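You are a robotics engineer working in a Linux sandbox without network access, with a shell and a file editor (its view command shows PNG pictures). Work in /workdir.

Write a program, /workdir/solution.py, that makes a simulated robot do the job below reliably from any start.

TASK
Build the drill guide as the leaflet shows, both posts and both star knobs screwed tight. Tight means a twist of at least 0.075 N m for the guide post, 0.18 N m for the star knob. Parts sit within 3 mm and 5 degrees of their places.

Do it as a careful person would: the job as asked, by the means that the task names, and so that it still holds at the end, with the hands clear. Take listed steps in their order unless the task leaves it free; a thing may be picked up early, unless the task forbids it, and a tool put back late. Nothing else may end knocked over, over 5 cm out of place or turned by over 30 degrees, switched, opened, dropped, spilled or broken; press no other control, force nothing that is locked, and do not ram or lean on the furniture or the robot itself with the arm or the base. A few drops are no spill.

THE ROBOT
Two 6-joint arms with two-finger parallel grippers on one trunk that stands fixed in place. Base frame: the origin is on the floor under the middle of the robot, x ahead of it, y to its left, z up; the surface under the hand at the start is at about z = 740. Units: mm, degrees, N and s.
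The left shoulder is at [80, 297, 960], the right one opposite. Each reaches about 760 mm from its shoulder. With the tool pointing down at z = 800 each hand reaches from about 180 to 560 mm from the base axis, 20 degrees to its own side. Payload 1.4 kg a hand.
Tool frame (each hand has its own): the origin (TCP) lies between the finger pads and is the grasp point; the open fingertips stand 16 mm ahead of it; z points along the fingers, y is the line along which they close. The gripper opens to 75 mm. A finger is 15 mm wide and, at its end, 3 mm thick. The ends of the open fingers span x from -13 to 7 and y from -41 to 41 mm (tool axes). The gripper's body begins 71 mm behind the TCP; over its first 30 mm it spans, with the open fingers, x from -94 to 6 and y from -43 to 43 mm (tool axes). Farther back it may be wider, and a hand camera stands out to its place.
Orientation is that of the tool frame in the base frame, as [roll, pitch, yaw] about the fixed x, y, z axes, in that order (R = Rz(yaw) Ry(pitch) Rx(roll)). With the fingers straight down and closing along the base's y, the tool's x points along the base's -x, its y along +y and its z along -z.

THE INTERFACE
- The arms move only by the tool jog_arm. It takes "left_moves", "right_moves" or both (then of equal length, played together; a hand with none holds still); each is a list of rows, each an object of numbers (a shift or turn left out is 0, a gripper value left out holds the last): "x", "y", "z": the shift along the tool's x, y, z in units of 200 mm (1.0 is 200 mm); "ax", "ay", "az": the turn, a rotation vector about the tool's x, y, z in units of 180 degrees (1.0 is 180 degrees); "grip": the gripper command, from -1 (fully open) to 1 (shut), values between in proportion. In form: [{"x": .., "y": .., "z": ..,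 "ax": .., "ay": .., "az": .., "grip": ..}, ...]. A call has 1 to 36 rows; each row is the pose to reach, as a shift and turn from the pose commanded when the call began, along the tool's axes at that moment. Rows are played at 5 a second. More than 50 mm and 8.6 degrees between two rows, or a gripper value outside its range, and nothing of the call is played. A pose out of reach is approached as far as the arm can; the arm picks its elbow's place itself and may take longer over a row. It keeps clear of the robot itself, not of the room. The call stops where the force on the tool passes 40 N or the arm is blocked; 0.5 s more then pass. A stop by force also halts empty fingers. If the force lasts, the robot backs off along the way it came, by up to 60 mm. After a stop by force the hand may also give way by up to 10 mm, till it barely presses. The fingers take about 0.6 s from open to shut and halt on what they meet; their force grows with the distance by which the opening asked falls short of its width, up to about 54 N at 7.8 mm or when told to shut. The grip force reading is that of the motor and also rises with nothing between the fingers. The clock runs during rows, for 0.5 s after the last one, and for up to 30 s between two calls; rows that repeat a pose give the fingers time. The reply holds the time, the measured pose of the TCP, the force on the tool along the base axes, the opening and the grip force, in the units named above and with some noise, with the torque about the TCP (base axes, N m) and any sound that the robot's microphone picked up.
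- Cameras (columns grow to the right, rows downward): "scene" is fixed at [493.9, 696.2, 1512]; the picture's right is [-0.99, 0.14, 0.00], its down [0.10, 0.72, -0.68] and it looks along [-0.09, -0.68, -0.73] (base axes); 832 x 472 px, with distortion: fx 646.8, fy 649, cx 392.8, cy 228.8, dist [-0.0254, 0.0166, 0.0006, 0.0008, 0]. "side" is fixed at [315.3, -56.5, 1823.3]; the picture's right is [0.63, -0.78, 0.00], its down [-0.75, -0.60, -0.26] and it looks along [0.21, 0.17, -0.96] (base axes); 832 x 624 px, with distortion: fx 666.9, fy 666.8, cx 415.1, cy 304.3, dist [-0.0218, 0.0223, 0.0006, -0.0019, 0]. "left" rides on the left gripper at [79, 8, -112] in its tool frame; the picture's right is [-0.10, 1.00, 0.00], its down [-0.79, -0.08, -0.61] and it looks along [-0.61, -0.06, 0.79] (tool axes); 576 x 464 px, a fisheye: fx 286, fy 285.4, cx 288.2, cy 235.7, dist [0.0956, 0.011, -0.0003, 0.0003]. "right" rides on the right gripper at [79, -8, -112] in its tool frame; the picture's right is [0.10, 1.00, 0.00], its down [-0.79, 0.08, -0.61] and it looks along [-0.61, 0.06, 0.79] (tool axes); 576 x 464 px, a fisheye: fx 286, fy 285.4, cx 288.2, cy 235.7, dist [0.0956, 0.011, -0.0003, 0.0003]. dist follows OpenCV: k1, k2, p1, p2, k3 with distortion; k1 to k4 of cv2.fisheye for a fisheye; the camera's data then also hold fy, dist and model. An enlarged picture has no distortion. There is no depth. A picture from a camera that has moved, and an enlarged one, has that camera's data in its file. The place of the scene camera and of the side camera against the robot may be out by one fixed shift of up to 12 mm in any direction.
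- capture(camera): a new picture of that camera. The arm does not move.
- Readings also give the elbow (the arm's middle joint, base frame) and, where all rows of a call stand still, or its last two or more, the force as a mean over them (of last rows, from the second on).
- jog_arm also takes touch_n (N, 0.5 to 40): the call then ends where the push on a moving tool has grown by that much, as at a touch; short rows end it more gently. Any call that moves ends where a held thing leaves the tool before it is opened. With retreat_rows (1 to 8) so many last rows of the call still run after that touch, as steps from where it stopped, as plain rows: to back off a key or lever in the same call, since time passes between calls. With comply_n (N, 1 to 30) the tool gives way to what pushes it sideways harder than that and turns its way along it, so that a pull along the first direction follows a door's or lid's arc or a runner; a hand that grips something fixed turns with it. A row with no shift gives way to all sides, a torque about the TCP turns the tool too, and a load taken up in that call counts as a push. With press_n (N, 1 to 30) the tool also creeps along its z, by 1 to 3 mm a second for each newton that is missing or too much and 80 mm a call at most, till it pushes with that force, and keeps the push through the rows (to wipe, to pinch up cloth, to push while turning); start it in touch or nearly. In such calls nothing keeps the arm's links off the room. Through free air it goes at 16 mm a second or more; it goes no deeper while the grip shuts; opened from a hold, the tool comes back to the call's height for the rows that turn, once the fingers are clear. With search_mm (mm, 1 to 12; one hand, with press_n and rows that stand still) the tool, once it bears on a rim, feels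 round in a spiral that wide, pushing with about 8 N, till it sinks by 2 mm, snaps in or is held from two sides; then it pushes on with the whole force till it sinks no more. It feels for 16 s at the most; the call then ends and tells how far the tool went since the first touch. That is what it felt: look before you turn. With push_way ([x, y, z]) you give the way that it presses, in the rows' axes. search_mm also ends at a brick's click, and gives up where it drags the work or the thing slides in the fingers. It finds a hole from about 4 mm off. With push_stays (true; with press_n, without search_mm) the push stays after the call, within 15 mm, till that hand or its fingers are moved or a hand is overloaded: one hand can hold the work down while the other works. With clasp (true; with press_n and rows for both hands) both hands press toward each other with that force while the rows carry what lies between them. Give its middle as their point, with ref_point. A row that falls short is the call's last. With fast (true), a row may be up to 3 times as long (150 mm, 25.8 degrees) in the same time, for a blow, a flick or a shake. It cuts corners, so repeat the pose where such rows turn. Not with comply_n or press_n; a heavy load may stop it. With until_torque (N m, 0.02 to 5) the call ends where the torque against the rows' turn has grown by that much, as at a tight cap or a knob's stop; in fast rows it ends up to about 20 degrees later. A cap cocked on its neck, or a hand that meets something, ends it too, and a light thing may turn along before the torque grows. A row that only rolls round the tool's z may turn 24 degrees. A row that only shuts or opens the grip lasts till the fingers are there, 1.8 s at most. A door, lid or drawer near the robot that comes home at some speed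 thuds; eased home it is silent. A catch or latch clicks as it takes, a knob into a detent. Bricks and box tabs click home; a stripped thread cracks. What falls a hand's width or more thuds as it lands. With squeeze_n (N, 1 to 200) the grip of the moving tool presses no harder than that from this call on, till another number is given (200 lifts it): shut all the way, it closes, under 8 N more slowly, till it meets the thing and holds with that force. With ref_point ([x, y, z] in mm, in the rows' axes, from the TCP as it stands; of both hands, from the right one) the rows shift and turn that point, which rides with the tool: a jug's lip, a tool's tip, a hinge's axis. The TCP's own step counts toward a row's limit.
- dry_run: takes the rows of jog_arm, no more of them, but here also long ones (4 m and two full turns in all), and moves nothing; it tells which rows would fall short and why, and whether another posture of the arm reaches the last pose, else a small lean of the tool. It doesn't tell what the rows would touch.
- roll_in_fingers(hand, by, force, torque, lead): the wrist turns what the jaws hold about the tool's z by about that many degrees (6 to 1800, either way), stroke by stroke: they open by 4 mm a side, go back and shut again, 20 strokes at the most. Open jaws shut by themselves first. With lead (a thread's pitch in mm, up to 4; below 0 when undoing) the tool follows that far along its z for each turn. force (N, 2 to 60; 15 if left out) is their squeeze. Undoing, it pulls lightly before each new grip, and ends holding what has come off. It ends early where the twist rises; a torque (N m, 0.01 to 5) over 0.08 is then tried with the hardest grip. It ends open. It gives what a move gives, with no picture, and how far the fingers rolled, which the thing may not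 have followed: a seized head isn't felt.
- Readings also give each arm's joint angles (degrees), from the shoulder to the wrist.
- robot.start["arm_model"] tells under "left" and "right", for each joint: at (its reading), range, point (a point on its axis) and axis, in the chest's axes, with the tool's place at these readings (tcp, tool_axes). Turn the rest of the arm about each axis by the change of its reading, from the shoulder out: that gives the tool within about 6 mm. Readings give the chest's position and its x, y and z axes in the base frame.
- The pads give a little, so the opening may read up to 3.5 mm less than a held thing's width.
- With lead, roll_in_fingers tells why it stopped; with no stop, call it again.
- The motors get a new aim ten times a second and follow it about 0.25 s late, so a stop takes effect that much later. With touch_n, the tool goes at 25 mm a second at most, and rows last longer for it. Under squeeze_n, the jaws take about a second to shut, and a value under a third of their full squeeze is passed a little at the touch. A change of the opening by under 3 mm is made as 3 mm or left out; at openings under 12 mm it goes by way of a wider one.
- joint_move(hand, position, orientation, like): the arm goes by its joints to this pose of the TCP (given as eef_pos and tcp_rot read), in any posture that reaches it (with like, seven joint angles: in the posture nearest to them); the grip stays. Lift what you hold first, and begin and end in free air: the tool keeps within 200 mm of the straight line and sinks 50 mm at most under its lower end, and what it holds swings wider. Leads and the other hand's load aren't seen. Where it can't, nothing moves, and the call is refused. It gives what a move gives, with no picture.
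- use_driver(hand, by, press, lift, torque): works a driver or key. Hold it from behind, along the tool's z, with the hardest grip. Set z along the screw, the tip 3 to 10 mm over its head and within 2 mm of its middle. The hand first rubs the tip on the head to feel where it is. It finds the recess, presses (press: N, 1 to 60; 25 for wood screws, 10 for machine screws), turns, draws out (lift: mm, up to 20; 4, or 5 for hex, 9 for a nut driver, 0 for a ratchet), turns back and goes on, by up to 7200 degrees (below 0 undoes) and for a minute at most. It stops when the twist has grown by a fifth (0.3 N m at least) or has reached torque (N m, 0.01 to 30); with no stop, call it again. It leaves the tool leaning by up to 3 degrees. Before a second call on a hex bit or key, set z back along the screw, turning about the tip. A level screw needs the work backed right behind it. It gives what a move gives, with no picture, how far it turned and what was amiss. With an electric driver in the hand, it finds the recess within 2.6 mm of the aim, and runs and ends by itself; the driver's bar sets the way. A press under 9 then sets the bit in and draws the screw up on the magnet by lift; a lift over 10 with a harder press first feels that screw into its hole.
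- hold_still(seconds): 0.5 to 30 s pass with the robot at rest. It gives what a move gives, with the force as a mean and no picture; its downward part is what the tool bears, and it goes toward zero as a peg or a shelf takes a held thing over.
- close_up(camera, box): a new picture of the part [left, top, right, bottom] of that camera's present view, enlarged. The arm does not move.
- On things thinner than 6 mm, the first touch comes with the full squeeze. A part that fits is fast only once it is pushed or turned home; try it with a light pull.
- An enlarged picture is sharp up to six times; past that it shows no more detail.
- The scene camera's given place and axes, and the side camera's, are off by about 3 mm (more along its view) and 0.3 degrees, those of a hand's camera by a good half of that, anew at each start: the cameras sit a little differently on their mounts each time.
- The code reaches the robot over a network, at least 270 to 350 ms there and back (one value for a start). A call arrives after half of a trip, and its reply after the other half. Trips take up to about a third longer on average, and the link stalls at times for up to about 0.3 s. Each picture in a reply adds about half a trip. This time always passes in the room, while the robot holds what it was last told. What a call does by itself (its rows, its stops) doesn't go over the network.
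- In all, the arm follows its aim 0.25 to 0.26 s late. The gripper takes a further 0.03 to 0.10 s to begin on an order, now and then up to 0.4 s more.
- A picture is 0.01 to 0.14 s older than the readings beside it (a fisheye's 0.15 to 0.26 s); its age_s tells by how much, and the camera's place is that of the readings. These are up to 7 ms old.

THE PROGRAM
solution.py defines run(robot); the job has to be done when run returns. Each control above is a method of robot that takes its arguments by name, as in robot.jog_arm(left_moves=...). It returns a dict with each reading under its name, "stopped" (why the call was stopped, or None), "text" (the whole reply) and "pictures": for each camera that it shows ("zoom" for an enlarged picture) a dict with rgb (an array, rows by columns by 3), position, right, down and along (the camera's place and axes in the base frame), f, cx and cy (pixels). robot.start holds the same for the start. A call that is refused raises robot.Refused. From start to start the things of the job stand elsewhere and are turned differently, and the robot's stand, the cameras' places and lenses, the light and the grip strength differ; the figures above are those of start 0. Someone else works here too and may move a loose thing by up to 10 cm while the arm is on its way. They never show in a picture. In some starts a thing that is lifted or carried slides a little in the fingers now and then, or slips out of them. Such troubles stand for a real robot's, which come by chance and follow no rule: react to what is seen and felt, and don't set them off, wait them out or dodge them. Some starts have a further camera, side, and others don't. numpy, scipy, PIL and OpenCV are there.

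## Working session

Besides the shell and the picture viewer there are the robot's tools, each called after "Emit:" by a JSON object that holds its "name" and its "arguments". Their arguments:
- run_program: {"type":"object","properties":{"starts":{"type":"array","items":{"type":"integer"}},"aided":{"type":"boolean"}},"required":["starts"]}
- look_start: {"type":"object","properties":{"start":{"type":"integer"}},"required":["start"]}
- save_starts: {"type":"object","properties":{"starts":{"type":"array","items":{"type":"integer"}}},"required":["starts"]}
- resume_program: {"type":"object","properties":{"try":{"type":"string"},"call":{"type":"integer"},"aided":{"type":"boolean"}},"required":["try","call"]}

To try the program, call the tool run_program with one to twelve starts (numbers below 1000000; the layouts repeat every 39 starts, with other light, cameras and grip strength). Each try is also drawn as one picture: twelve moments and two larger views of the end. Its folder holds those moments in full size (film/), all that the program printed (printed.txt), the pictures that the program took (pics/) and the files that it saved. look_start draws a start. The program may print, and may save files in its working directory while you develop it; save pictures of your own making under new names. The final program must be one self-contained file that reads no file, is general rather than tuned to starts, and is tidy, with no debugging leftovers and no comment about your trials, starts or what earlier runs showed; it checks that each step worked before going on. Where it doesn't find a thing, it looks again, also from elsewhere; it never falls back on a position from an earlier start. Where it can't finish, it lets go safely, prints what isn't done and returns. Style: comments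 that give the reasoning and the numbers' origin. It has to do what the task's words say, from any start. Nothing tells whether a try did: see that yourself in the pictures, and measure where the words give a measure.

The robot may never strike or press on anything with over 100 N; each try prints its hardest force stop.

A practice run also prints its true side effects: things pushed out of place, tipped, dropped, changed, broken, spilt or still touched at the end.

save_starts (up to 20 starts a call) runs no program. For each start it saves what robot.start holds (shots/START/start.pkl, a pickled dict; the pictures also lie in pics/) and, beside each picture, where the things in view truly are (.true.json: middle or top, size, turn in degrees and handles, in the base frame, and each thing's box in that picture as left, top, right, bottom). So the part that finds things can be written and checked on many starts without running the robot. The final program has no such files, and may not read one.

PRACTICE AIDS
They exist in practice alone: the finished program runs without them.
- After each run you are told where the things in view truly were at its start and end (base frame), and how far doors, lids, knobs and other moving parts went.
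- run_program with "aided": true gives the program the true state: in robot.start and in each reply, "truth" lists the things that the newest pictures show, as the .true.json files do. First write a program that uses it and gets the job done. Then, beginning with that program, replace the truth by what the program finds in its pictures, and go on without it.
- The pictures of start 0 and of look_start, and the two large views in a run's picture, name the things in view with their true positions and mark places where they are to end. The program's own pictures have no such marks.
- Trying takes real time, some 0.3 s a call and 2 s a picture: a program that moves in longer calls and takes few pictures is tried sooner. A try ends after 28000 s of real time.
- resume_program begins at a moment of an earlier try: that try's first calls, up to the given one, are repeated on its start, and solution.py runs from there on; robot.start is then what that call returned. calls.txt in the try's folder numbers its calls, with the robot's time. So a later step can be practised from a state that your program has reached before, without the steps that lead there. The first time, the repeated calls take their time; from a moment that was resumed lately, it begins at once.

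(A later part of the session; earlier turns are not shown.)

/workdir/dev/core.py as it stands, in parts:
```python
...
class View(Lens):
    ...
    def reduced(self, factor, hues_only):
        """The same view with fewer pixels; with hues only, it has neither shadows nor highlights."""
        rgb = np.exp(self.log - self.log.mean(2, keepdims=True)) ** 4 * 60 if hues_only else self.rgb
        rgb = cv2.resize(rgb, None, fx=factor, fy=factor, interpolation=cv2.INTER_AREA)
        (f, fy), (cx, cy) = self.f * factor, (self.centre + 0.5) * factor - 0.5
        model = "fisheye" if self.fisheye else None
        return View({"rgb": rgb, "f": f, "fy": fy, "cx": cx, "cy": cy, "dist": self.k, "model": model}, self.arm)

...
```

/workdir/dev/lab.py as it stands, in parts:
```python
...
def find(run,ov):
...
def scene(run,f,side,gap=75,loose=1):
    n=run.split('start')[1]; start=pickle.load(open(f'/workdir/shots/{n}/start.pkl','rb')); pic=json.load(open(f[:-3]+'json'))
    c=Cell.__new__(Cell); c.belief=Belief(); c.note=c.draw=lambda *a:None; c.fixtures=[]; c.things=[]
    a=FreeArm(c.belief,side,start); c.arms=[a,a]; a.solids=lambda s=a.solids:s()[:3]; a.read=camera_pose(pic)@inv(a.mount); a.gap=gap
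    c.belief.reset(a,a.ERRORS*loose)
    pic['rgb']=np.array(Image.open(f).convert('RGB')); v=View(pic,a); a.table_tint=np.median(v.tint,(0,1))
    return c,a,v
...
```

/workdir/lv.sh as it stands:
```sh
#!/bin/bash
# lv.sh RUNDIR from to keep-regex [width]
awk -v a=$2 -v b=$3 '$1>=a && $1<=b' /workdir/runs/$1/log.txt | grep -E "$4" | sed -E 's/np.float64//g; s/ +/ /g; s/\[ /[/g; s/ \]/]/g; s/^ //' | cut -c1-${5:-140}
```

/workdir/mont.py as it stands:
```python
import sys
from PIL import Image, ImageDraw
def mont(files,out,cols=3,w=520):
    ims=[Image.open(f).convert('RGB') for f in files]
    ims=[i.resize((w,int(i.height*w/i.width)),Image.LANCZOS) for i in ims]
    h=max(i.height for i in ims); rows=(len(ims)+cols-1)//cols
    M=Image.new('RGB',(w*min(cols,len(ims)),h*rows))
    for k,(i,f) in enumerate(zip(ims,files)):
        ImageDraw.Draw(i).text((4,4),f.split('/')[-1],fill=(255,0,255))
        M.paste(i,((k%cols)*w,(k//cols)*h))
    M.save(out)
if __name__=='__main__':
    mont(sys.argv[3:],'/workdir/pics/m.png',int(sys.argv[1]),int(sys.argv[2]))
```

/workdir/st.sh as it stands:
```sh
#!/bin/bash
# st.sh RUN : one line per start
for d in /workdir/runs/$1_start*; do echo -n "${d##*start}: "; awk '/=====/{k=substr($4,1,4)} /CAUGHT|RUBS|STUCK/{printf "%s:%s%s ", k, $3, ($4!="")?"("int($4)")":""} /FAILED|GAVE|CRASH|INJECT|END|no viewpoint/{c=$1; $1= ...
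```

Emit:
{"name": "run_program", "arguments": {"starts": [32,43,41,44,45,46,47,35,48,49], "aided": true}}

```text
start 32: the program ran to its end; ended at 670 s after 463 calls; force stops 0; side effects: none; picture: runs/033_start32/film.png
truly, at the start (base frame, mm): drill guide base middle [430.0, 14.0, 753.0], turned -79.0 degrees; centre insert middle [440.0, 163.0, 752.0], turned -73.0 degrees; drill bush middle [570.0, 142.0, 770.0], turned -107.0 degrees; spring seat middle [356.0, 282.0, 747.0], turned -86.0 degrees; return spring middle [337.0, 205.0, 767.0], turned -77.0 degrees; spring seat middle [413.0, 265.0, 747.0], turned -90.0 degrees; return spring middle [309.0, 270.0, 767.0], turned -104.0 degrees; chuck carriage middle [672.0, -161.0, 806.0], turned -88.0 degrees; top yoke middle [383.0, -191.0, 748.0], turned -97.0 degrees; guide post middle [607.0, 261.0, 836.0], turned -17.0 degrees; star knob middle [465.0, -202.0, 750.0], turned -6.0 degrees; guide post middle [588.0, 199.0, 836.0], turned -17.0 degrees; star knob middle [481.0, -256.0, 750.0], turned 5.0 degrees; post rack middle [588.0, 199.0, 757.0], turned -107.0 degrees
truly, at the end (base frame, mm): drill guide base middle [358.0, -2.0, 753.0], turned -90.0 degrees; centre insert middle [358.0, -2.0, 757.0], turned -79.0 degrees; drill bush middle [358.0, -2.0, 765.0], turned -141.0 degrees; spring seat middle [356.0, 282.0, 747.0], turned -86.0 degrees; return spring middle [337.0, 205.0, 767.0], turned -77.0 degrees; spring seat middle [413.0, 265.0, 747.0], turned -90.0 degrees; return spring middle [309.0, 270.0, 767.0], turned -104.0 degrees; chuck carriage middle [672.0, -161.0, 806.0], turned -88.0 degrees; top yoke middle [384.0, -191.0, 748.0], turned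 -99.0 degrees; guide post middle [359.0, -62.0, 847.0], turned -70.0 degrees; star knob middle [472.0, -204.0, 751.0], turned 0.0 degrees; guide post middle [420.0, -163.0, 763.0], turned 55.0 degrees; star knob middle [481.0, -256.0, 750.0], turned 5.0 degrees; post rack middle [588.0, 199.0, 757.0], turned -107.0 degrees
Trying again: the post was dropped
Trying again: the post was dropped
Trying again: the post is nowhere to be seen
Trying again: the post is nowhere to be seen
Trying again: the post is nowhere to be seen
Trying again: the post is nowhere to be seen

start 43: the program ran to its end; ended at 538 s after 325 calls; force stops 0; side effects: none; picture: runs/033_start43/film.png
truly, at the start (base frame, mm): drill guide base middle [502.0, 37.0, 753.0], turned -110.0 degrees; centre insert middle [556.0, 183.0, 752.0], turned -76.0 degrees; drill bush middle [680.0, 116.0, 770.0], turned -106.0 degrees; spring seat middle [472.0, 260.0, 747.0], turned -76.0 degrees; return spring middle [397.0, 219.0, 767.0], turned -61.0 degrees; spring seat middle [505.0, 337.0, 747.0], turned -55.0 degrees; return spring middle [588.0, 292.0, 767.0], turned -63.0 degrees; chuck carriage middle [677.0, -186.0, 806.0], turned -88.0 degrees; top yoke middle [402.0, -175.0, 748.0], turned -71.0 degrees; guide post middle [714.0, 237.0, 836.0], turned -16.0 degrees; star knob middle [556.0, -267.0, 750.0], turned 10.0 degrees; guide post middle [696.0, 174.0, 836.0], turned -16.0 degrees; star knob middle [509.0, -367.0, 750.0], turned 20.0 degrees; post rack middle [696.0, 174.0, 757.0], turned -106.0 degrees
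truly, at the end (base frame, mm): drill guide base middle [359.0, 21.0, 753.0], turned -90.0 degrees; centre insert middle [359.0, 21.0, 757.0], turned -86.0 degrees; drill bush middle [360.0, 21.0, 765.0], turned -146.0 degrees; spring seat middle [472.0, 260.0, 747.0], turned -76.0 degrees; return spring middle [397.0, 219.0, 767.0], turned -61.0 degrees; spring seat middle [505.0, 337.0, 747.0], turned -55.0 degrees; return spring middle [588.0, 292.0, 767.0], turned -63.0 degrees; chuck carriage middle [677.0, -186.0, 806.0], turned -88.0 degrees; top yoke middle [475.0, -177.0, 748.0], turned -69.0 degrees; guide post middle [394.0, -64.0, 760.0], turned 10.0 degrees; star knob middle [556.0, -267.0, 750.0], turned 10.0 degrees; guide post middle [452.0, -5.0, 753.0], turned -70.0 degrees; star knob middle [509.0, -367.0, 750.0], turned 20.0 degrees
Trying again: the post was dropped
Trying again: the post lay too badly in the fingers
Trying again: the post lay too badly in the fingers
Trying again: things have moved round the post
Trying again: the post is not in its place
Trying again: the post can't be brought to its place from where it seems to be
Trying again: the post is nowhere to be seen
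Trying again: the post is nowhere to be seen
Trying again: the post slipped out of the fingers
Trying again: the post can't be brought to its place from where it seems to be

start 41: the program ran to its end; ended at 537 s after 308 calls; force stops 0; side effects: none; picture: runs/033_start41/film.png
truly, at the start (base frame, mm): drill guide base middle [451.0, -37.0, 753.0], turned -98.0 degrees; centre insert middle [361.0, 126.0, 752.0], turned -101.0 degrees; drill bush middle [610.0, 114.0, 770.0], turned -91.0 degrees; spring seat middle [504.0, 124.0, 747.0], turned -103.0 degrees; return spring middle [443.0, 228.0, 767.0], turned -96.0 degrees; spring seat middle [521.0, 180.0, 747.0], turned -60.0 degrees; return spring middle [422.0, 296.0, 767.0], turned -106.0 degrees; chuck carriage middle [639.0, -162.0, 806.0], turned -113.0 degrees; top yoke middle [404.0, -260.0, 748.0], turned -85.0 degrees; guide post middle [612.0, 239.0, 836.0], turned -1.0 degrees; star knob middle [541.0, -369.0, 750.0], turned -21.0 degrees; guide post middle [611.0, 174.0, 836.0], turned -1.0 degrees; star knob middle [519.0, -262.0, 750.0], turned -19.0 degrees; post rack middle [611.0, 174.0, 757.0], turned -91.0 degrees
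truly, at the end (base frame, mm): drill guide base middle [360.0, -22.0, 753.0], turned -90.0 degrees; centre insert middle [360.0, -22.0, 757.0], turned -107.0 degrees; drill bush middle [360.0, -22.0, 765.0], turned -141.0 degrees; spring seat middle [504.0, 124.0, 747.0], turned -103.0 degrees; return spring middle [443.0, 228.0, 767.0], turned -96.0 degrees; spring seat middle [521.0, 180.0, 747.0], turned -60.0 degrees; return spring middle [422.0, 296.0, 767.0], turned -106.0 degrees; chuck carriage middle [639.0, -162.0, 806.0], turned -113.0 degrees; top yoke middle [404.0, -260.0, 748.0], turned -85.0 degrees; guide post middle [517.0, 262.0, 765.0], turned 85.0 degrees; star knob middle [541.0, -369.0, 750.0], turned -21.0 degrees; guide post middle [220.0, -274.0, 746.0], turned 72.0 degrees; star knob middle [519.0, -262.0, 750.0], turned -19.0 degrees
Trying again: the post is not in its place
Trying again: the post is no longer where it was
Trying again: things have moved round the post
Trying again: the post is no longer where it was
Trying again: things have moved round the post
Trying again: the post is no longer where it was
Trying again: things have moved round the post
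Trying again: the post did not come between the fingers
Trying again: things have moved round the post
Trying again: the post did not come between the fingers

start 44: the program ran to its end; ended at 332 s after 215 calls; force stops 0; side effects: none; picture: runs/033_start44/film.png
truly, at the start (base frame, mm): drill guide base middle [398.0, -46.0, 753.0], turned -93.0 degrees; centre insert middle [369.0, 139.0, 752.0], turned -52.0 degrees; drill bush middle [583.0, 165.0, 770.0], turned -90.0 degrees; spring seat middle [622.0, 90.0, 747.0], turned -97.0 degrees; return spring middle [483.0, 141.0, 767.0], turned -61.0 degrees; spring seat middle [499.0, 203.0, 747.0], turned -67.0 degrees; return spring middle [409.0, 227.0, 767.0], turned -122.0 degrees; chuck carriage middle [639.0, -227.0, 806.0], turned -74.0 degrees; top yoke middle [523.0, -249.0, 748.0], turned -82.0 degrees; guide post middle [582.0, 290.0, 836.0], turned 0.0 degrees; star knob middle [299.0, -307.0, 750.0], turned -9.0 degrees; guide post middle [583.0, 225.0, 836.0], turned 0.0 degrees; star knob middle [424.0, -240.0, 750.0], turned -7.0 degrees; post rack middle [583.0, 225.0, 757.0], turned -90.0 degrees
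truly, at the end (base frame, mm): drill guide base middle [359.0, -2.0, 753.0], turned -90.0 degrees; centre insert middle [359.0, -2.0, 757.0], turned -52.0 degrees; drill bush middle [359.0, -3.0, 765.0], turned -141.0 degrees; spring seat middle [622.0, 90.0, 747.0], turned -97.0 degrees; return spring middle [483.0, 141.0, 767.0], turned -61.0 degrees; spring seat middle [499.0, 203.0, 747.0], turned -67.0 degrees; return spring middle [409.0, 227.0, 767.0], turned -122.0 degrees; chuck carriage middle [639.0, -227.0, 806.0], turned -74.0 degrees; top yoke middle [523.0, -249.0, 748.0], turned -82.0 degrees; guide post middle [359.0, 58.0, 847.0], turned 126.0 degrees; star knob middle [299.0, -307.0, 750.0], turned -9.0 degrees; guide post middle [359.0, -62.0, 847.0], turned -40.0 degrees; star knob middle [424.0, -240.0, 750.0], turned -7.0 degrees; post rack middle [583.0, 224.0, 757.0], turned -90.0 degrees; carriage rest middle [639.0, -227.0, 776.0], turned -74.0 degrees
Trying again: the post was dropped
Trying again: the post was dropped

start 45: the program ran to its end; ended at 371 s after 219 calls; force stops 0; side effects: none; picture: runs/033_start45/film.png
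truly, at the start (base frame, mm): drill guide base middle [406.0, -28.0, 753.0], turned -85.0 degrees; centre insert middle [361.0, 113.0, 752.0], turned -68.0 degrees; drill bush middle [601.0, 124.0, 770.0], turned -94.0 degrees; spring seat middle [462.0, 171.0, 747.0], turned -79.0 degrees; return spring middle [341.0, 210.0, 767.0], turned -91.0 degrees; spring seat middle [480.0, 300.0, 747.0], turned -111.0 degrees; return spring middle [355.0, 280.0, 767.0], turned -75.0 degrees; chuck carriage middle [583.0, -169.0, 806.0], turned -100.0 degrees; top yoke middle [395.0, -229.0, 748.0], turned -111.0 degrees; guide post middle [609.0, 248.0, 836.0], turned -4.0 degrees; star knob middle [545.0, -294.0, 750.0], turned -24.0 degrees; guide post middle [604.0, 184.0, 836.0], turned -4.0 degrees; star knob middle [520.0, -364.0, 750.0], turned 29.0 degrees
truly, at the end (base frame, mm): drill guide base middle [405.0, -26.0, 753.0], turned -87.0 degrees; centre insert middle [406.0, -26.0, 757.0], turned -60.0 degrees; drill bush middle [406.0, -26.0, 765.0], turned -137.0 degrees; spring seat middle [462.0, 171.0, 747.0], turned -79.0 degrees; return spring middle [341.0, 210.0, 767.0], turned -91.0 degrees; spring seat middle [480.0, 300.0, 747.0], turned -111.0 degrees; return spring middle [355.0, 280.0, 767.0], turned -75.0 degrees; chuck carriage middle [583.0, -169.0, 806.0], turned -101.0 degrees; top yoke middle [395.0, -229.0, 748.0], turned -111.0 degrees; guide post middle [408.0, -86.0, 847.0], turned -67.0 degrees; star knob middle [545.0, -294.0, 750.0], turned -24.0 degrees; guide post middle [402.0, 34.0, 847.0], turned -33.0 degrees; star knob middle [520.0, -364.0, 750.0], turned 29.0 degrees; carriage rest middle [583.0, -169.0, 776.0], turned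 -101.0 degrees; post rack middle [604.0, 184.0, 757.0], turned -94.0 degrees
Trying again: the post was dropped
Trying again: the post was dropped

start 46: the program ran to its end; ended at 735 s after 496 calls; force stops 0; side effects: none; picture: runs/033_start46/film.png
truly, at the start (base frame, mm): drill guide base middle [413.0, -28.0, 753.0], turned -119.0 degrees; centre insert middle [359.0, 145.0, 752.0], turned -58.0 degrees; drill bush middle [599.0, 24.0, 770.0], turned -86.0 degrees; spring seat middle [382.0, 246.0, 747.0], turned -126.0 degrees; return spring middle [480.0, 136.0, 767.0], turned -72.0 degrees; spring seat middle [446.0, 242.0, 747.0], turned -63.0 degrees; return spring middle [561.0, 235.0, 767.0], turned -126.0 degrees; chuck carriage middle [669.0, -180.0, 806.0], turned -88.0 degrees; top yoke middle [443.0, -251.0, 748.0], turned -67.0 degrees; guide post middle [590.0, 148.0, 836.0], turned 4.0 degrees; star knob middle [337.0, -356.0, 750.0], turned -33.0 degrees; guide post middle [595.0, 83.0, 836.0], turned 4.0 degrees; star knob middle [478.0, -416.0, 750.0], turned 22.0 degrees; post rack middle [595.0, 83.0, 757.0], turned -86.0 degrees; carriage rest middle [669.0, -180.0, 776.0], turned -88.0 degrees
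truly, at the end (base frame, mm): drill guide base middle [358.0, -3.0, 753.0], turned -89.0 degrees; centre insert middle [358.0, -3.0, 757.0], turned -55.0 degrees; drill bush middle [358.0, -3.0, 765.0], turned -129.0 degrees; spring seat middle [382.0, 246.0, 747.0], turned -126.0 degrees; return spring middle [480.0, 136.0, 767.0], turned -72.0 degrees; spring seat middle [446.0, 242.0, 747.0], turned -63.0 degrees; return spring middle [561.0, 235.0, 767.0], turned -126.0 degrees; chuck carriage middle [669.0, -180.0, 806.0], turned -88.0 degrees; top yoke middle [448.0, -265.0, 748.0], turned -64.0 degrees; guide post middle [372.0, 80.0, 834.0], turned -33.0 degrees; star knob middle [337.0, -356.0, 750.0], turned -33.0 degrees; guide post middle [359.0, -63.0, 847.0], turned -11.0 degrees; star knob middle [478.0, -416.0, 750.0], turned 22.0 degrees
Trying again: the post is not in its place
Trying again: the post was dropped
Trying again: the post is not in its place
Trying again: the post is nowhere to be seen
Trying again: the post is nowhere to be seen
Trying again: the post is nowhere to be seen

start 47: the program ran to its end; ended at 465 s after 279 calls; force stops 0; side effects: none; picture: runs/033_start47/film.png
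truly, at the start (base frame, mm): drill guide base middle [430.0, 38.0, 753.0], turned -97.0 degrees; centre insert middle [379.0, 177.0, 752.0], turned -84.0 degrees; drill bush middle [622.0, 200.0, 770.0], turned -71.0 degrees; spring seat middle [440.0, 162.0, 747.0], turned -93.0 degrees; return spring middle [397.0, 234.0, 767.0], turned -119.0 degrees; spring seat middle [456.0, 310.0, 747.0], turned -59.0 degrees; return spring middle [353.0, 271.0, 767.0], turned -77.0 degrees; chuck carriage middle [618.0, -122.0, 806.0], turned -80.0 degrees; top yoke middle [332.0, -173.0, 748.0], turned -81.0 degrees; guide post middle [582.0, 319.0, 836.0], turned 19.0 degrees; star knob middle [406.0, -284.0, 750.0], turned -9.0 degrees; guide post middle [603.0, 257.0, 836.0], turned 19.0 degrees; star knob middle [609.0, -262.0, 750.0], turned 1.0 degrees; post rack middle [603.0, 257.0, 757.0], turned -71.0 degrees; carriage rest middle [618.0, -122.0, 776.0], turned -80.0 degrees
truly, at the end (base frame, mm): drill guide base middle [382.0, 18.0, 753.0], turned -91.0 degrees; centre insert middle [382.0, 18.0, 757.0], turned -70.0 degrees; drill bush middle [382.0, 18.0, 765.0], turned -119.0 degrees; spring seat middle [440.0, 162.0, 747.0], turned -93.0 degrees; return spring middle [397.0, 234.0, 767.0], turned -119.0 degrees; spring seat middle [456.0, 310.0, 747.0], turned -59.0 degrees; return spring middle [353.0, 271.0, 767.0], turned -77.0 degrees; chuck carriage middle [618.0, -122.0, 806.0], turned -80.0 degrees; top yoke middle [332.0, -173.0, 748.0], turned -81.0 degrees; guide post middle [382.0, 78.0, 847.0], turned 52.0 degrees; star knob middle [406.0, -284.0, 750.0], turned -9.0 degrees; guide post middle [381.0, -42.0, 847.0], turned -11.0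 degrees; star knob middle [609.0, -262.0, 750.0], turned 1.0 degrees; post rack middle [602.0, 257.0, 757.0], turned -71.0 degrees
Trying again: the post was dropped
Trying again: the post is not in its place

start 35: the program ran to its end; ended at 845 s after 408 calls; force stops 0; side effects: none; picture: runs/033_start35/film.png
truly, at the start (base frame, mm): drill guide base middle [439.0, 22.0, 753.0], turned -111.0 degrees; centre insert middle [506.0, 179.0, 752.0], turned -85.0 degrees; drill bush middle [599.0, 125.0, 770.0], turned -100.0 degrees; spring seat middle [407.0, 245.0, 747.0], turned -70.0 degrees; return spring middle [413.0, 194.0, 767.0], turned -89.0 degrees; spring seat middle [474.0, 332.0, 747.0], turned -76.0 degrees; return spring middle [404.0, 348.0, 767.0], turned -121.0 degrees; chuck carriage middle [608.0, -225.0, 806.0], turned -86.0 degrees; top yoke middle [413.0, -168.0, 748.0], turned -83.0 degrees; guide post middle [620.0, 248.0, 836.0], turned -10.0 degrees; star knob middle [420.0, -334.0, 750.0], turned 26.0 degrees; guide post middle [609.0, 184.0, 836.0], turned -10.0 degrees; star knob middle [489.0, -253.0, 750.0], turned 12.0 degrees; post rack middle [609.0, 184.0, 757.0], turned -100.0 degrees; carriage rest middle [608.0, -225.0, 776.0], turned -86.0 degrees
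truly, at the end (base frame, mm): drill guide base middle [359.0, 19.0, 753.0], turned -90.0 degrees; centre insert middle [506.0, 179.0, 752.0], turned -85.0 degrees; drill bush middle [599.0, 125.0, 770.0], turned -100.0 degrees; spring seat middle [407.0, 245.0, 747.0], turned -70.0 degrees; return spring middle [413.0, 194.0, 767.0], turned -89.0 degrees; spring seat middle [474.0, 332.0, 747.0], turned -76.0 degrees; return spring middle [404.0, 348.0, 767.0], turned -121.0 degrees; chuck carriage middle [359.0, 20.0, 792.0], turned 90.0 degrees; top yoke middle [359.0, 18.0, 914.0], turned -90.0 degrees; guide post middle [358.0, 79.0, 843.0], turned -60.0 degrees; star knob middle [420.0, -334.0, 750.0], turned 26.0 degrees; guide post middle [359.0, -41.0, 843.0], turned -60.0 degrees; star knob middle [489.0, -253.0, 750.0], turned 12.0 degrees; carriage rest middle [604.0, -225.0, 776.0], turned -88.0 degrees; post rack middle [609.0, 184.0, 757.0], turned -100.0 degrees
Trying again: the carriage was dropped
Trying again: the carriage is no longer where it was
Trying again: the carriage is not in its place
Trying again: no free way for the left hand
Trying again: no free way for the left hand
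Trying again: the yoke was dropped

start 48: the program ran to its end; ended at 750 s after 392 calls; force stops 0; side effects: none; picture: runs/033_start48/film.png
truly, at the start (base frame, mm): drill guide base middle [458.0, 146.0, 753.0], turned -84.0 degrees; centre insert middle [570.0, 288.0, 752.0], turned -93.0 degrees; drill bush middle [692.0, 225.0, 770.0], turned -86.0 degrees; spring seat middle [555.0, 343.0, 747.0], turned -87.0 degrees; return spring middle [356.0, 226.0, 767.0], turned -53.0 degrees; spring seat middle [477.0, 348.0, 747.0], turned -84.0 degrees; return spring middle [603.0, 367.0, 767.0], turned -78.0 degrees; chuck carriage middle [630.0, 10.0, 806.0], turned -100.0 degrees; top yoke middle [460.0, -98.0, 748.0], turned -82.0 degrees; guide post middle [683.0, 350.0, 836.0], turned 4.0 degrees; star knob middle [357.0, -219.0, 750.0], turned 8.0 degrees; guide post middle [688.0, 285.0, 836.0], turned 4.0 degrees; star knob middle [521.0, -242.0, 750.0], turned 21.0 degrees; post rack middle [688.0, 285.0, 757.0], turned -86.0 degrees; carriage rest middle [630.0, 10.0, 776.0], turned -100.0 degrees
truly, at the end (base frame, mm): drill guide base middle [349.0, 0.0, 753.0], turned -87.0 degrees; centre insert middle [570.0, 288.0, 752.0], turned -93.0 degrees; drill bush middle [692.0, 225.0, 770.0], turned -86.0 degrees; spring seat middle [555.0, 343.0, 747.0], turned -87.0 degrees; return spring middle [356.0, 226.0, 767.0], turned -53.0 degrees; spring seat middle [477.0, 348.0, 747.0], turned -84.0 degrees; return spring middle [603.0, 367.0, 767.0], turned -78.0 degrees; chuck carriage middle [348.0, 0.0, 792.0], turned 93.0 degrees; top yoke middle [349.0, 0.0, 914.0], turned -87.0 degrees; guide post middle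 [352.0, -60.0, 843.0], turned -57.0 degrees; star knob middle [357.0, -219.0, 750.0], turned 8.0 degrees; guide post middle [346.0, 60.0, 843.0], turned -34.0 degrees; star knob middle [521.0, -242.0, 750.0], turned 21.0 degrees
Trying again: the carriage was dropped
Trying again: the carriage is not in its place
Trying again: no free way for the left hand
Trying again: no free way for the left hand
Trying again: no free way for the left hand
Trying again: the yoke was dropped

start 49: the program ran to its end; ended at 739 s after 380 calls; force stops 0; side effects: none; picture: runs/033_start49/film.png
truly, at the start (base frame, mm): drill guide base middle [428.0, -5.0, 753.0], turned -96.0 degrees; centre insert middle [350.0, 141.0, 752.0], turned -63.0 degrees; drill bush middle [587.0, 21.0, 770.0], turned -85.0 degrees; spring seat middle [416.0, 205.0, 747.0], turned -65.0 degrees; return spring middle [474.0, 133.0, 767.0], turned -97.0 degrees; spring seat middle [482.0, 245.0, 747.0], turned -76.0 degrees; return spring middle [411.0, 271.0, 767.0], turned -72.0 degrees; chuck carriage middle [577.0, -250.0, 806.0], turned -89.0 degrees; top yoke middle [383.0, -259.0, 748.0], turned -84.0 degrees; guide post middle [575.0, 145.0, 836.0], turned 5.0 degrees; star knob middle [464.0, -254.0, 750.0], turned -28.0 degrees; guide post middle [581.0, 81.0, 836.0], turned 5.0 degrees; star knob middle [475.0, -395.0, 750.0], turned -36.0 degrees; post rack middle [581.0, 81.0, 757.0], turned -85.0 degrees; carriage rest middle [577.0, -250.0, 776.0], turned -89.0 degrees
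truly, at the end (base frame, mm): drill guide base middle [362.0, 1.0, 753.0], turned -90.0 degrees; centre insert middle [350.0, 141.0, 752.0], turned -63.0 degrees; drill bush middle [587.0, 21.0, 770.0], turned -85.0 degrees; spring seat middle [416.0, 205.0, 747.0], turned -65.0 degrees; return spring middle [474.0, 133.0, 767.0], turned -97.0 degrees; spring seat middle [482.0, 245.0, 747.0], turned -76.0 degrees; return spring middle [411.0, 271.0, 767.0], turned -72.0 degrees; chuck carriage middle [361.0, 1.0, 792.0], turned -90.0 degrees; top yoke middle [362.0, 1.0, 914.0], turned -91.0 degrees; guide post middle [361.0, -59.0, 843.0], turned -20.0 degrees; star knob middle [464.0, -254.0, 750.0], turned -28.0 degrees; guide post middle [362.0, 61.0, 843.0], turned 0.0 degrees; star knob middle [475.0, -395.0, 750.0], turned -36.0 degrees; carriage rest middle [580.0, -249.0, 776.0], turned -93.0 degrees
Trying again: the carriage was dropped
Trying again: the carriage is not in its place
Trying again: no free way for the right hand
Trying again: no free way for the right hand
Trying again: no free way for the right hand
Trying again: the yoke was dropped
```

```bash
cd /workdir; ./st.sh 033 700 | grep -E "^(32|41|43|46|47)" | sed 's/post //g'; echo; ./lv.sh 033_start32 195 270 "INJECT|TRUTH|post believed|FAILED|plan|relay|try post|painted|liken" 150 | head -40
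```

```text
32: bush:RUBS(9) [119 INJECT drop [509.45 60.42 885.87]] [119 was dropped] [192 INJECT drop [ 334.23 -113.57 894.64]] [192 was dropped] [259 is nowhere to be seen] [307 is nowhere to be seen] [359 is nowhere to be seen] [413 is nowhere to be seen] [461 is nowhere to be seen] [461 GAVE UP is nowhere to be seen] [463 END 3 real 929 cpu 121 rss 240] post
41: [127 INJECT drop [362.45 -81.68 884.77]] [130 is not in its place] [155 is no longer where it was] [174 things have moved round post] [185 is no longer where it was] [199 things have moved round post] post:STUCK(17) [238 would not go in] [238 GAVE UP would not go in] [255 is no longer where it was] [265 things have moved round post] [275 did not come between fingers] [285 things have moved round post] [297 did not come between fingers] [307 things have moved round post] [307 GAVE UP things have moved round post] [308 END 2 real 752 cpu 106 rss 270] post
43: [109 INJECT drop [437.27 -27.66 887.99]] [109 was dropped] [137 lay too badly in fingers] [159 lay too badly in fingers] [163 things have moved round post] [201 is not in its place] [216 is no longer where it was] [216 GAVE UP is no longer where it was] [217 can't be brought to its place from where i] [252 is nowhere to be seen] [289 is nowhere to be seen] [309 slipped out of fingers] [318 can't be brought to its place from where i] [324 can't be brought to its place from where i] [324 GAVE UP can't be brought to its place from] [325 END 2 real 749 cpu 109 rss 292] post
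46: [129 INJECT drop [366.94 -59.23 877.92]] [132 is not in its place] [207 INJECT drop [ 276.95 -159.32 812.8 ]] [207 was dropped] post:STUCK(10) post:STUCK(10) post:STUCK(10) post:STUCK(9) post:STUCK(9) post:STUCK(9) post:STUCK(9) post:RUBS(9) [336 is not in its place] [375 is nowhere to be seen] [416 is nowhere to be seen] [455 is nowhere to be seen] [494 is nowhere to be seen] [494 GAVE UP is nowhere to be seen] [496 END 3 real 973 cpu 121 rss 330] post
47: [147 INJECT drop [414.98 -7.93 878.88]] [147 was dropped] [204 INJECT drop [399.18 63.53 903.16]] [207 is not in its place] post:STUCK(12) [279 END 4 real 635 cpu 59 rss 259] post

200 306 try post [159.35 -189.08] 90 0.00
200 306 try post [126.48 -11.09] 90 0.00
201 306 try post [527.52 -238.55] 90 0.00
201 306 try post [387.97 -123.28] 90 0.00
202 306 try post [418.17 -196.26] 90 0.00
202 306 try post [305.21 -54.83] 90 0.00
207 314 try post [527.12 -236.41] 90 0.00
207 314 try post [384.78 -124.6] 90 0.00
208 314 try post [423.46 -192.31] 90 0.00
208 314 try post [300.05 -59.9] 90 0.00
214 321 try post [523.79 -239.37] 90 0.00
214 321 try post [384.35 -123.98] 90 0.00
221 331 try post [523.22 -247.6] 90 0.00
221 331 try post [388.76 -126.43] 90 0.00
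222 331 try post [420.05 -196.5] 90 0.00
222 331 try post [298.79 -62.12] 90 0.00
228 346 try post [537.48 -251.67] 90 0.00
228 346 try post [401.69 -131.98] 90 0.00
233 350 try post [527.02 -233.74] 90 0.00
233 350 try post [388.97 -116.68] 90 0.00
234 350 try post [412.05 -197.82] 90 0.00
234 350 try post [316.11 -44.34] 90 0.00
238 358 try post [518.81 -249.34] 90 0.00
238 358 try post [388.64 -123.57] 90 0.00
239 358 try post [748.8 183.3] 90 0.38
245 364 try post [523.67 -252.43] 90 0.00
245 364 try post [391.35 -128.93] 90 0.00
246 364 try post [421.44 -198.92] 90 0.00
246 364 try post [299.5 -65.16] 90 0.00
247 364 try post [637.23 -557.52] 90 0.00
250 372 painted 0.79
251 372 try post [522.47 -256.86] 90 0.00
251 372 try post [392.89 -130.49] 90 0.00
254 377 try post [665.41 -607.] 90 0.38
254 377 try post [484.41 -605.35] 90 0.38
257 381 try post [746.33 200.23] 90 0.42
259 385 FAILED the post is nowhere to be seen
262 388 try post [419.09 -198.64] 90 0.00
262 388 try post [298.11 -64.02] 90 0.00
265 393 try post [525.61 -240.21] 90 0.00
```

```bash
cd /workdir && ls runs/033_start32/ov | awk -F_ '$1>=200 && $1<=208' | tr '\n' ' '; python3 mont.py 3 420 $(ls runs/033_start32/ov/0201_* | head -2)  $(ls runs/033_start32/ov/0202_* | head -1) $(ls runs/033_start32/ov/0207_* | head -2) $(ls runs/033_start32/ov/019[4-9]_* | head -1); ./lv.sh 033_start43 108 216 "INJECT|TRUTH|post believed|FAILED|plan|relay|liken|viewp|lifted|closed" 190 | head -40
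```

```text
0200_r7.jpg 0200_r8.jpg 0201_r0.jpg 0201_r9.jpg 0202_r1.jpg 0202_r2.jpg 0204_r3.jpg 0205_r4.jpg 0206_r5.jpg 0207_r6.jpg 0207_r7.jpg 0208_r8.jpg 0208_r9.jpg 108 158 lifted 11.3 [-3.28 0.88 -3.08] [2.38 -0.55 -0.87 0.11 1.53 0.06]
108 158 post believed [699.04 173.11 877.47] foot 787.1 lean 3.0 true [692. 175. 876.] [785. 967.] 1 -16.0
109 163 INJECT drop post [437.27 -27.66 887.99]
109 163 FAILED the post was dropped
114 170 likenesses [0.78 0.41 0.45 0.51 0.52 0.59 0.59 0.61 0.68 0.54 0.64 0.5 0.53 0.56 0.63 0.64 0.65 0.61 0.51 0.5]
114 170 post believed [439.87 -10.56 743.75] foot 742.7 lean 89.4 true [438. -13. 758.] [736. 780.] 82 -68.0
115 179 viewpoint 0.23 [21.2 29.81 113.12 9.42 48.77 -55.75]
116 179 post believed [439.27 -13. 757.39] foot 744.1 lean 81.5 true [438. -13. 758.] [736. 780.] 82 -68.0
116 179 plan post left -13.51 (100, 52, None, 0)
126 197 post believed [720.08 234.85 837.15] foot 746.6 lean 0.2 true [714. 237. 836.] [746. 927.] 0 -16.0
127 199 closed 11.3 37.3 [-1.82 0.18 0.81]
129 201 lifted 11.3 [3.26 -0.13 -2.5] [0.36 -0.42 0.29 -0.12 0.82 0.02]
129 201 post believed [716.85 234.83 878.92] foot 788.5 lean 2.1 true [709. 237. 877.] [787. 968.] 2 -16.0
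137 214 post believed [725.67 235.09 837.15] foot 746.7 lean 0.2 true [723. 237. 864.] [774. 955.] 0 -16.0
137 214 FAILED the post lay too badly in the fingers
137 214 plan post right -17.09 (90, -30, 90, 0)
139 225 TRUTH moved yoke [475. -177. 748.] tilt 0 yaw -69.0
148 234 post believed [450.84 -11.87 757.74] foot 744.4 lean 81.5 true [438. -13. 758.] [736. 780.] 82 -68.0
149 236 closed 11.2 41.6 [-1.17 -0.83 1.]
151 238 lifted 11.2 [0.42 0.08 -4.39] [0.08 0.18 -0.15 0.04 0.1 -0.05]
151 238 post believed [447.89 -14.43 800.3] foot 785.6 lean 80.6 true [435. -13. 800.] [777. 823.] 81 -65.0
159 252 post believed [455.35 -8.39 747.28] foot 747.7 lean 90.3 true [452. -5. 753.] [737. 769.] 85 -70.0
159 252 FAILED the post lay too badly in the fingers
159 252 plan post left -17.44 (100, 52, None, 0)
163 262 FAILED things have moved round the post
163 262 plan post left -18.05 (110, 60, None, 0)
174 277 post believed [725.42 234.36 837.18] foot 746.7 lean 0.1 true [723. 237. 864.] [774. 955.] 0 -16.0
175 278 closed 11.3 39.0 [-1.58 0.29 0.21]
177 281 lifted 11.3 [2.32 -0.34 -2.8] [-2.96 -0.41 -1.49 -0.09 2.22 0.07]
177 281 post believed [723.47 235.38 879.21] foot 788.9 lean 3.6 true [717. 238. 905.] [814. 995.] 1 -16.0
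181 292 viewpoint 0.18 [66.68 -25.86 130.37 47.17 111.52 35.19]
198 314 TRUTH moved post [396. -65. 760.] tilt 101 yaw -75.0
201 316 FAILED the post is not in its place
206 320 likenesses [0.55 0.4 0.36 0.39 0.5 0.48 0.43 0.44 0.44 0.45 0.49 0.49 0.49 0.47 0.48 0.47 0.48 0.49 0.46 0.48]
206 320 post believed [412.07 -70.23 742.73] foot 742.8 lean 90.0 true [396. -65. 760.] [736. 784.] 101 -75.0
208 334 viewpoint 0.34 [21.96 32.17 107.84 12.1 48.89 -55.39]
209 334 post believed [451.68 -4.25 751.98] foot 744.8 lean 85.5 true [452. -5. 753.] [737. 769.] 85 -70.0
210 338 viewpoint 0.1 [26.31 9.82 147.94 -24.36 73.75 -18.09]
211 338 post believed [412.1 -70.2 742.75] foot 742.8 lean 90.0 true [396. -65. 760.] [736. 784.] 101 -75.0
211 338 plan post right -19.48 (90, -36, 90, 0)
```

View /workdir/pics/m.png

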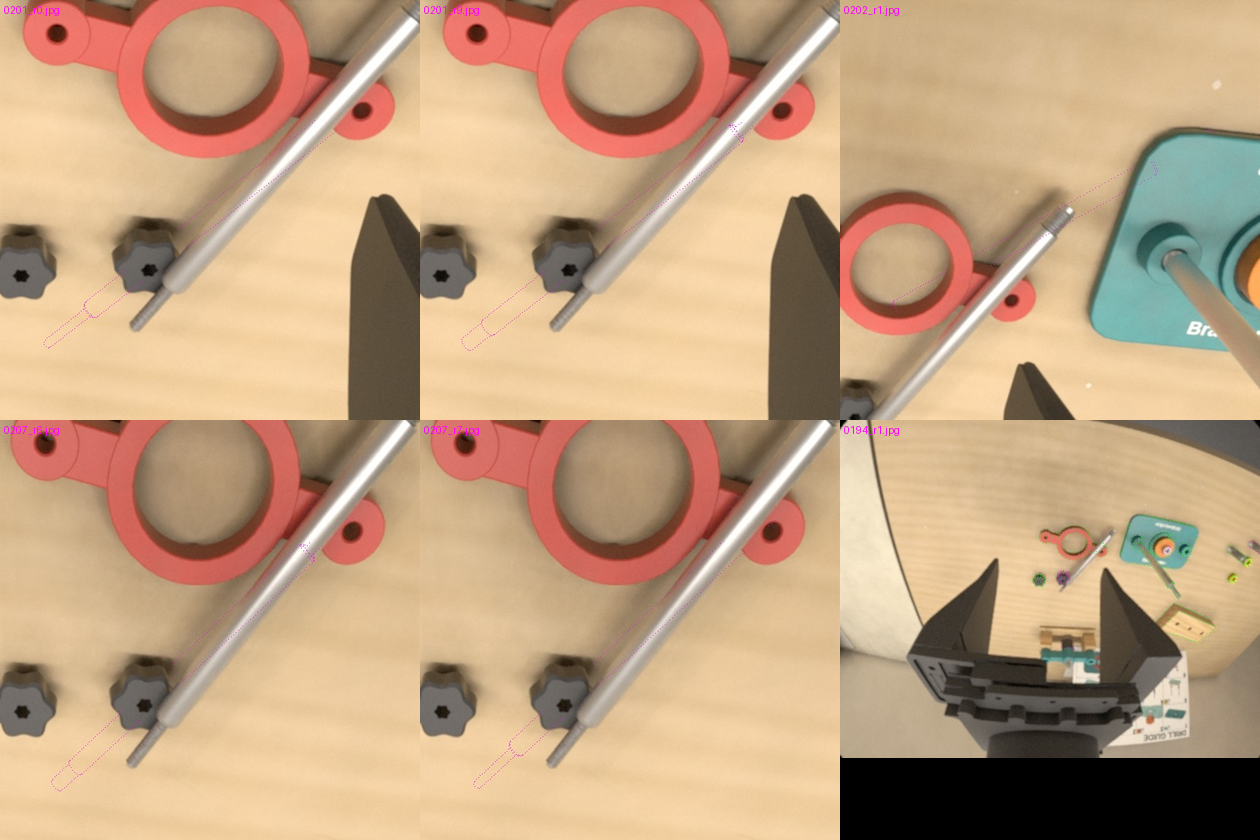

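```bash
cd /workdir && ./lv.sh 033_start41 126 240 "INJECT|TRUTH moved post|post believed|FAILED|plan|relay|liken|viewp|released" 150 | sed 's/believed//; s/likenesses.*/lik/' | head -34; echo; ./lv.sh 033_start46 206 338 "INJECT|TRUTH moved post|post believed|FAILED|plan|relay|viewp|released|lifted|checked|SLID" 150 | sed 's/believed//' | head -30; grep -h -E "plan post .*, 90, |relay post" runs/033_start4[457]/log.txt runs/033_start32/log.txt| cut -c1-100
```

```text
126 174 post  [608.87 174.06 879.05] foot 788.6 lean 2.1 true [608. 174. 878.] [787. 968.] 1 -1.0
127 180 INJECT drop post [362.45 -81.68 884.77]
130 184 released [0] [0. 4.8 0.] [246, -66] z735 t95 y-107
130 184 FAILED the post is not in its place
135 191 lik
135 191 post  [304.59 -72.63 742.38] foot 736.7 lean 86.4 true [246. -66. 751.] [735. 767.] 95 -107.0
136 200 viewpoint 0.05 [15.07 11.93 138.58 18.89 41.03 -77.13]
137 200 post  [304.41 -72.45 742.41] foot 736.8 lean 86.4 true [246. -66. 751.] [735. 767.] 95 -107.0
137 200 plan post left -5.42 (70, 36, None, 0)
145 215 post  [612.65 239.29 836.96] foot 746.5 lean 0.1 true [612. 239. 836.] [746. 927.] 0 -1.0
148 220 post  [609.24 239.17 880.57] foot 790.2 lean 2.6 true [608. 239. 879.] [788. 970.] 1 -1.0
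153 229 TRUTH moved post [594. 242. 861.] tilt 14 yaw 3.0
154 231 TRUTH moved post [517. 258. 765.] tilt 105 yaw 103.0
155 231 FAILED the post is no longer where it was
164 238 lik
164 238 post  [520.2 263.23 749.46] foot 751.5 lean 91.3 true [517. 258. 765.] [735. 796.] 105 103.0
165 248 viewpoint 0.23 [-14.06 54.48 66.13 70.6 43.95 -98.81]
166 248 post  [520.29 263.08 749.47] foot 751.4 lean 91.2 true [517. 258. 765.] [735. 796.] 105 103.0
168 261 viewpoint 0.39 [14.29 9.1 138.17 22.96 40.5 -78.63]
169 261 post  [302.96 -77.62 756.12] foot 749.2 lean 85.6 true [246. -66. 751.] [735. 767.] 95 -107.0
169 261 plan post left -26.34 (100, -42, 90, 3)
174 273 FAILED things have moved round the post
174 273 plan post left -33.81 (100, -54, 90, 0)
174 273 relay post left -5.4 (90, -102, 85, 0) to [248.27 315.24 746.] 90
185 296 FAILED the post is no longer where it was
189 298 lik
189 298 post  [522.69 263.78 748.87] foot 751.2 lean 91.5 true [517. 258. 765.] [735. 796.] 105 103.0
191 311 viewpoint 0.43 [14.6 8.66 138.04 23.19 40.55 -78.2]
192 311 post  [303.25 -75.6 758.28] foot 751.7 lean 85.8 true [246. -66. 751.] [735. 767.] 95 -107.0
194 323 viewpoint 0.23 [-14.21 55. 65.34 70.92 43.77 -98.63]
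195 323 post  [522.72 263.75 748.87] foot 751.2 lean 91.5 true [517. 258. 765.] [735. 796.] 105 103.0
195 323 plan post left -26.21 (100, -42, 90, 4)
199 330 FAILED things have moved round the post
199 330 plan post right -28.65 (270, 60, 90, 0)

206 322 lifted 11.3 [1.65 -0.26 -2.98] [-0.09 0.06 0.52 -0.35 -0.55 0.09]
206 322 post  [280.73 -200.12 791.8] foot 788.9 lean 88.2 true [280. -204. 791.] [782. 800.] 90 23.0
207 327 INJECT drop post [276.95 -159.32 812.8]
207 327 FAILED the post was dropped
211 330 post  [273.04 -170.1 745.87] foot 744.5 lean 89.1 true [279. -183. 746.] [738. 754.] 90 41.0
212 337 viewpoint 0.4 [30.27 -7.03 144.57 25.84 88.12 -8.33]
213 337 post  [272.38 -169.41 745.31] foot 744.8 lean 89.6 true [279. -183. 746.] [738. 754.] 90 41.0
213 337 relay post right -3.33 (270, 78, 30, 2) to [197.61 -237.45 746.] 90
220 352 post  [271.83 -169.71 745.35] foot 744.9 lean 89.7 true [279. -183. 746.] [738. 754.] 90 41.0
223 356 lifted 11.0 [-0.44 0.43 -2.85] [-0.28 -0.27 0.32 0.18 0.03 0.01]
223 356 post  [271.6 -170.76 792.28] foot 791.9 lean 89.7 true [278. -184. 793.] [784. 801.] 90 41.0
231 372 post  [277.58 -197.33 745.32] foot 744.2 lean 89.3 true [263. -205. 746.] [740. 752.] 90 -66.0
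231 372 plan post right -17.6 (270, 60, 90, 3)
238 380 post  [276.89 -197.53 744.31] foot 742.5 lean 88.9 true [263. -205. 746.] [740. 752.] 90 -66.0
241 385 lifted 11.0 [0.34 0.48 -2.66] [-0.63 0.26 0.71 -0.08 0.56 0.33]
241 385 post  [277.47 -197.19 787.31] foot 785.8 lean 89.1 true [263. -205. 789.] [782. 796.] 91 -66.0
243 393 SLID 0
245 399 viewpoint 0.3 [12.49 -7.5 144.99 13.09 50.8 -46.98]
255 409 checked [-0.34 -3.78 10.35] [-0. 0.34 0.04] F [-2.04 -2.07 4.83] gap 11.0
265 422 checked [-0.56 -2.5 10.18] [1.85 0.46 -0.01] F [-2.33 -2.51 4.68] gap 11.0
275 434 checked [0.31 -2.26 10.13] [1.13 0.2 0.3] F [-1.3 -1.4 4.14] gap 11.0
286 448 checked [0.6 -2.29 9.85] [2.29 0.12 0.16] F [-1.66 -2.43 3.9] gap 11.0
297 461 checked [0.68 -2.32 9.65] [1.11 0.24 0.1] F [-2.03 -2.22 4.17] gap 11.0
307 474 checked [-1.31 -2.18 9.53] [1.56 0.2 0.24] F [-1.89 -2.3 4.] gap 11.3
318 488 checked [-0.51 -2.35 9.49] [1.44 0.2 -0.07] F [-2.12 -2.45 4.36] gap 11.3
330 503 checked [-0.53 0.08 9.39] [0.44 0.01 -0.12] F [0.79 1.04 4.9] gap 11.3
333 510 TRUTH moved post [372. 80. 834.] tilt 160 yaw -33.0
336 511 released [0] [0. 4.8 0.] [372, 80] z747 t160 y-33
336 511 FAILED the post is not in its place
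166   239 plan post left -25.11 (270, -36, 90, 4)
188   282 plan post left -22.84 (90, -42, 90, 3)
139   215 plan post right -28.88 (270, -48, 90, 4)
159   258 relay post right -9.83 (100, -60, 30, 4) to [ 362.92 -360.32  746.  ] 90
180   302 plan post right -18.53 (280, 54, 90, 3)
190   292 plan post right -26.59 (270, -36, 90, 5)
213   340 relay post left -5.56 (90, 114, 30, 3) to [329.1  354.94 746.  ] 90
237   392 plan post left -18.95 (90, 60, 90, 2)
153   224 plan post right -30.96 (250, -48, 90, 6)
153   224 relay post right -5.56 (260, -72, 85, 1) to [ 434.42 -356.3   746.  ] 90
178   275 plan post right -18.3 (80, 54, 90, 3)
```

```bash
cd /workdir && grep -h liken runs/033_start{46,41}/log.txt | cut -c1-150 | head -6; cat > /tmp/t17.py <<'EOF'
import sys; sys.path.insert(0,'/workdir/dev')
from lab import *
out=[]
for run,ov in (('033_start46','0211'),('033_start41','0135'),('033_start41','0164'),('033_start43','0206'),('033_start41','0165'),('033_start46','0213')):
    f=find(run,ov); c,a,v=scene(run,f,'left')
    h=v.reduced(1,True).rgb.clip(0,255)
    g=((v.rgb/255.)**0.7*255)
    im=np.vstack([cv2.resize(x.astype(np.uint8),(320,320),interpolation=cv2.INTER_AREA) for x in (g,h)]); out.append(im); print(f)
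cv2.imwrite('/workdir/pics/m.png',np.vstack([np.hstack(out[:3]),np.hstack(out[3:])])[...,::-1])
EOF
python3 /tmp/t17.py
```

```text
137   196   likenesses [0.49 0.32 0.37 0.4  0.41 0.48 0.43 0.43 0.47 0.41 0.42 0.39 0.43 0.44 0.43 0.49 0.49 0.47 0.39 0.33]
211   330   likenesses [0.65 0.32 0.4  0.5  0.58 0.63 0.69 0.68 0.68 0.61 0.65 0.4  0.47 0.51 0.57 0.64 0.6  0.52 0.46 0.42]
135   191   likenesses [0.68 0.   0.   0.   0.3  0.   0.42 0.4  0.45 0.49 0.34 0.   0.   0.32 0.38 0.38 0.43 0.43 0.43 0.46]
164   238   likenesses [0.71 0.37 0.41 0.41 0.49 0.49 0.54 0.54 0.53 0.57 0.59 0.43 0.42 0.52 0.65 0.65 0.52 0.43 0.38 0.35]
189   298   likenesses [0.71 0.39 0.41 0.42 0.49 0.49 0.53 0.54 0.49 0.57 0.6  0.43 0.42 0.52 0.65 0.64 0.52 0.43 0.38 0.35]
259   435   likenesses [0.71 0.36 0.4  0.41 0.49 0.48 0.54 0.55 0.54 0.6  0.59 0.43 0.43 0.52 0.66 0.65 0.52 0.43 0.39 0.36]Traceback (most recent call last):
  File "/tmp/t17.py", line 5, in <module>
    f=find(run,ov); c,a,v=scene(run,f,'left')
                          ~~~~~^^^^^^^^^^^^^^
  File "/workdir/dev/lab.py", line 14, in scene
    n=run.split('start')[1]; start=pickle.load(open(f'/workdir/shots/{n}/start.pkl','rb')); pic=json.load(open(f[:-3]+'json'))
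                                               ~~~~^^^^^^^^^^^^^^^^^^^^^^^^^^^^^^^^^^^^^^
FileNotFoundError: [Errno 2] No such file or directory: '/workdir/shots/46/start.pkl'
```

View /workdir/pics/m.png

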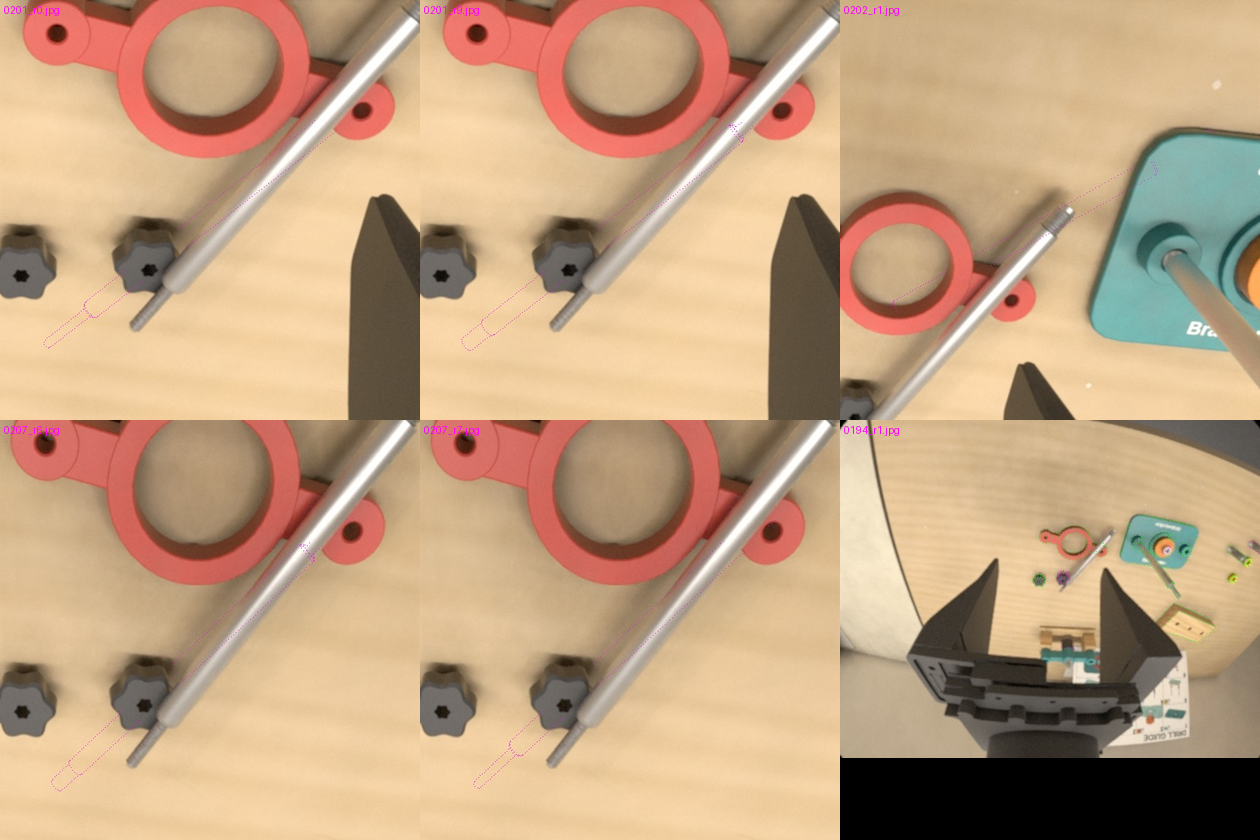

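```bash
cd /workdir && sed -i "s|n=run.split('start')\[1\]; start=pickle|n=int(run.split('start')[1])%39; start=pickle|" dev/lab.py && python3 /tmp/t17.py
```

```text
/workdir/runs/033_start46/pics/246_zoom.png
/workdir/runs/033_start41/pics/162_zoom.png
/workdir/runs/033_start41/pics/194_zoom.png
/workdir/runs/033_start43/pics/241_zoom.pngTraceback (most recent call last):
  File "/tmp/t17.py", line 5, in <module>
    f=find(run,ov); c,a,v=scene(run,f,'left')
  File "/workdir/dev/lab.py", line 5, in find
    o=cv2.imread(sorted(glob.glob(f'/workdir/runs/{run}/ov/{ov}*'))[-1]); best=None; s=lambda i:cv2.resize(i,(40,40),interpolation=cv2.INTER_AREA)
                 ~~~~~~~~~~~~~~~~~~~~~~~~~~~~~~~~~~~~~~~~~~~~~~~~~~^^^^
IndexError: list index out of range
```

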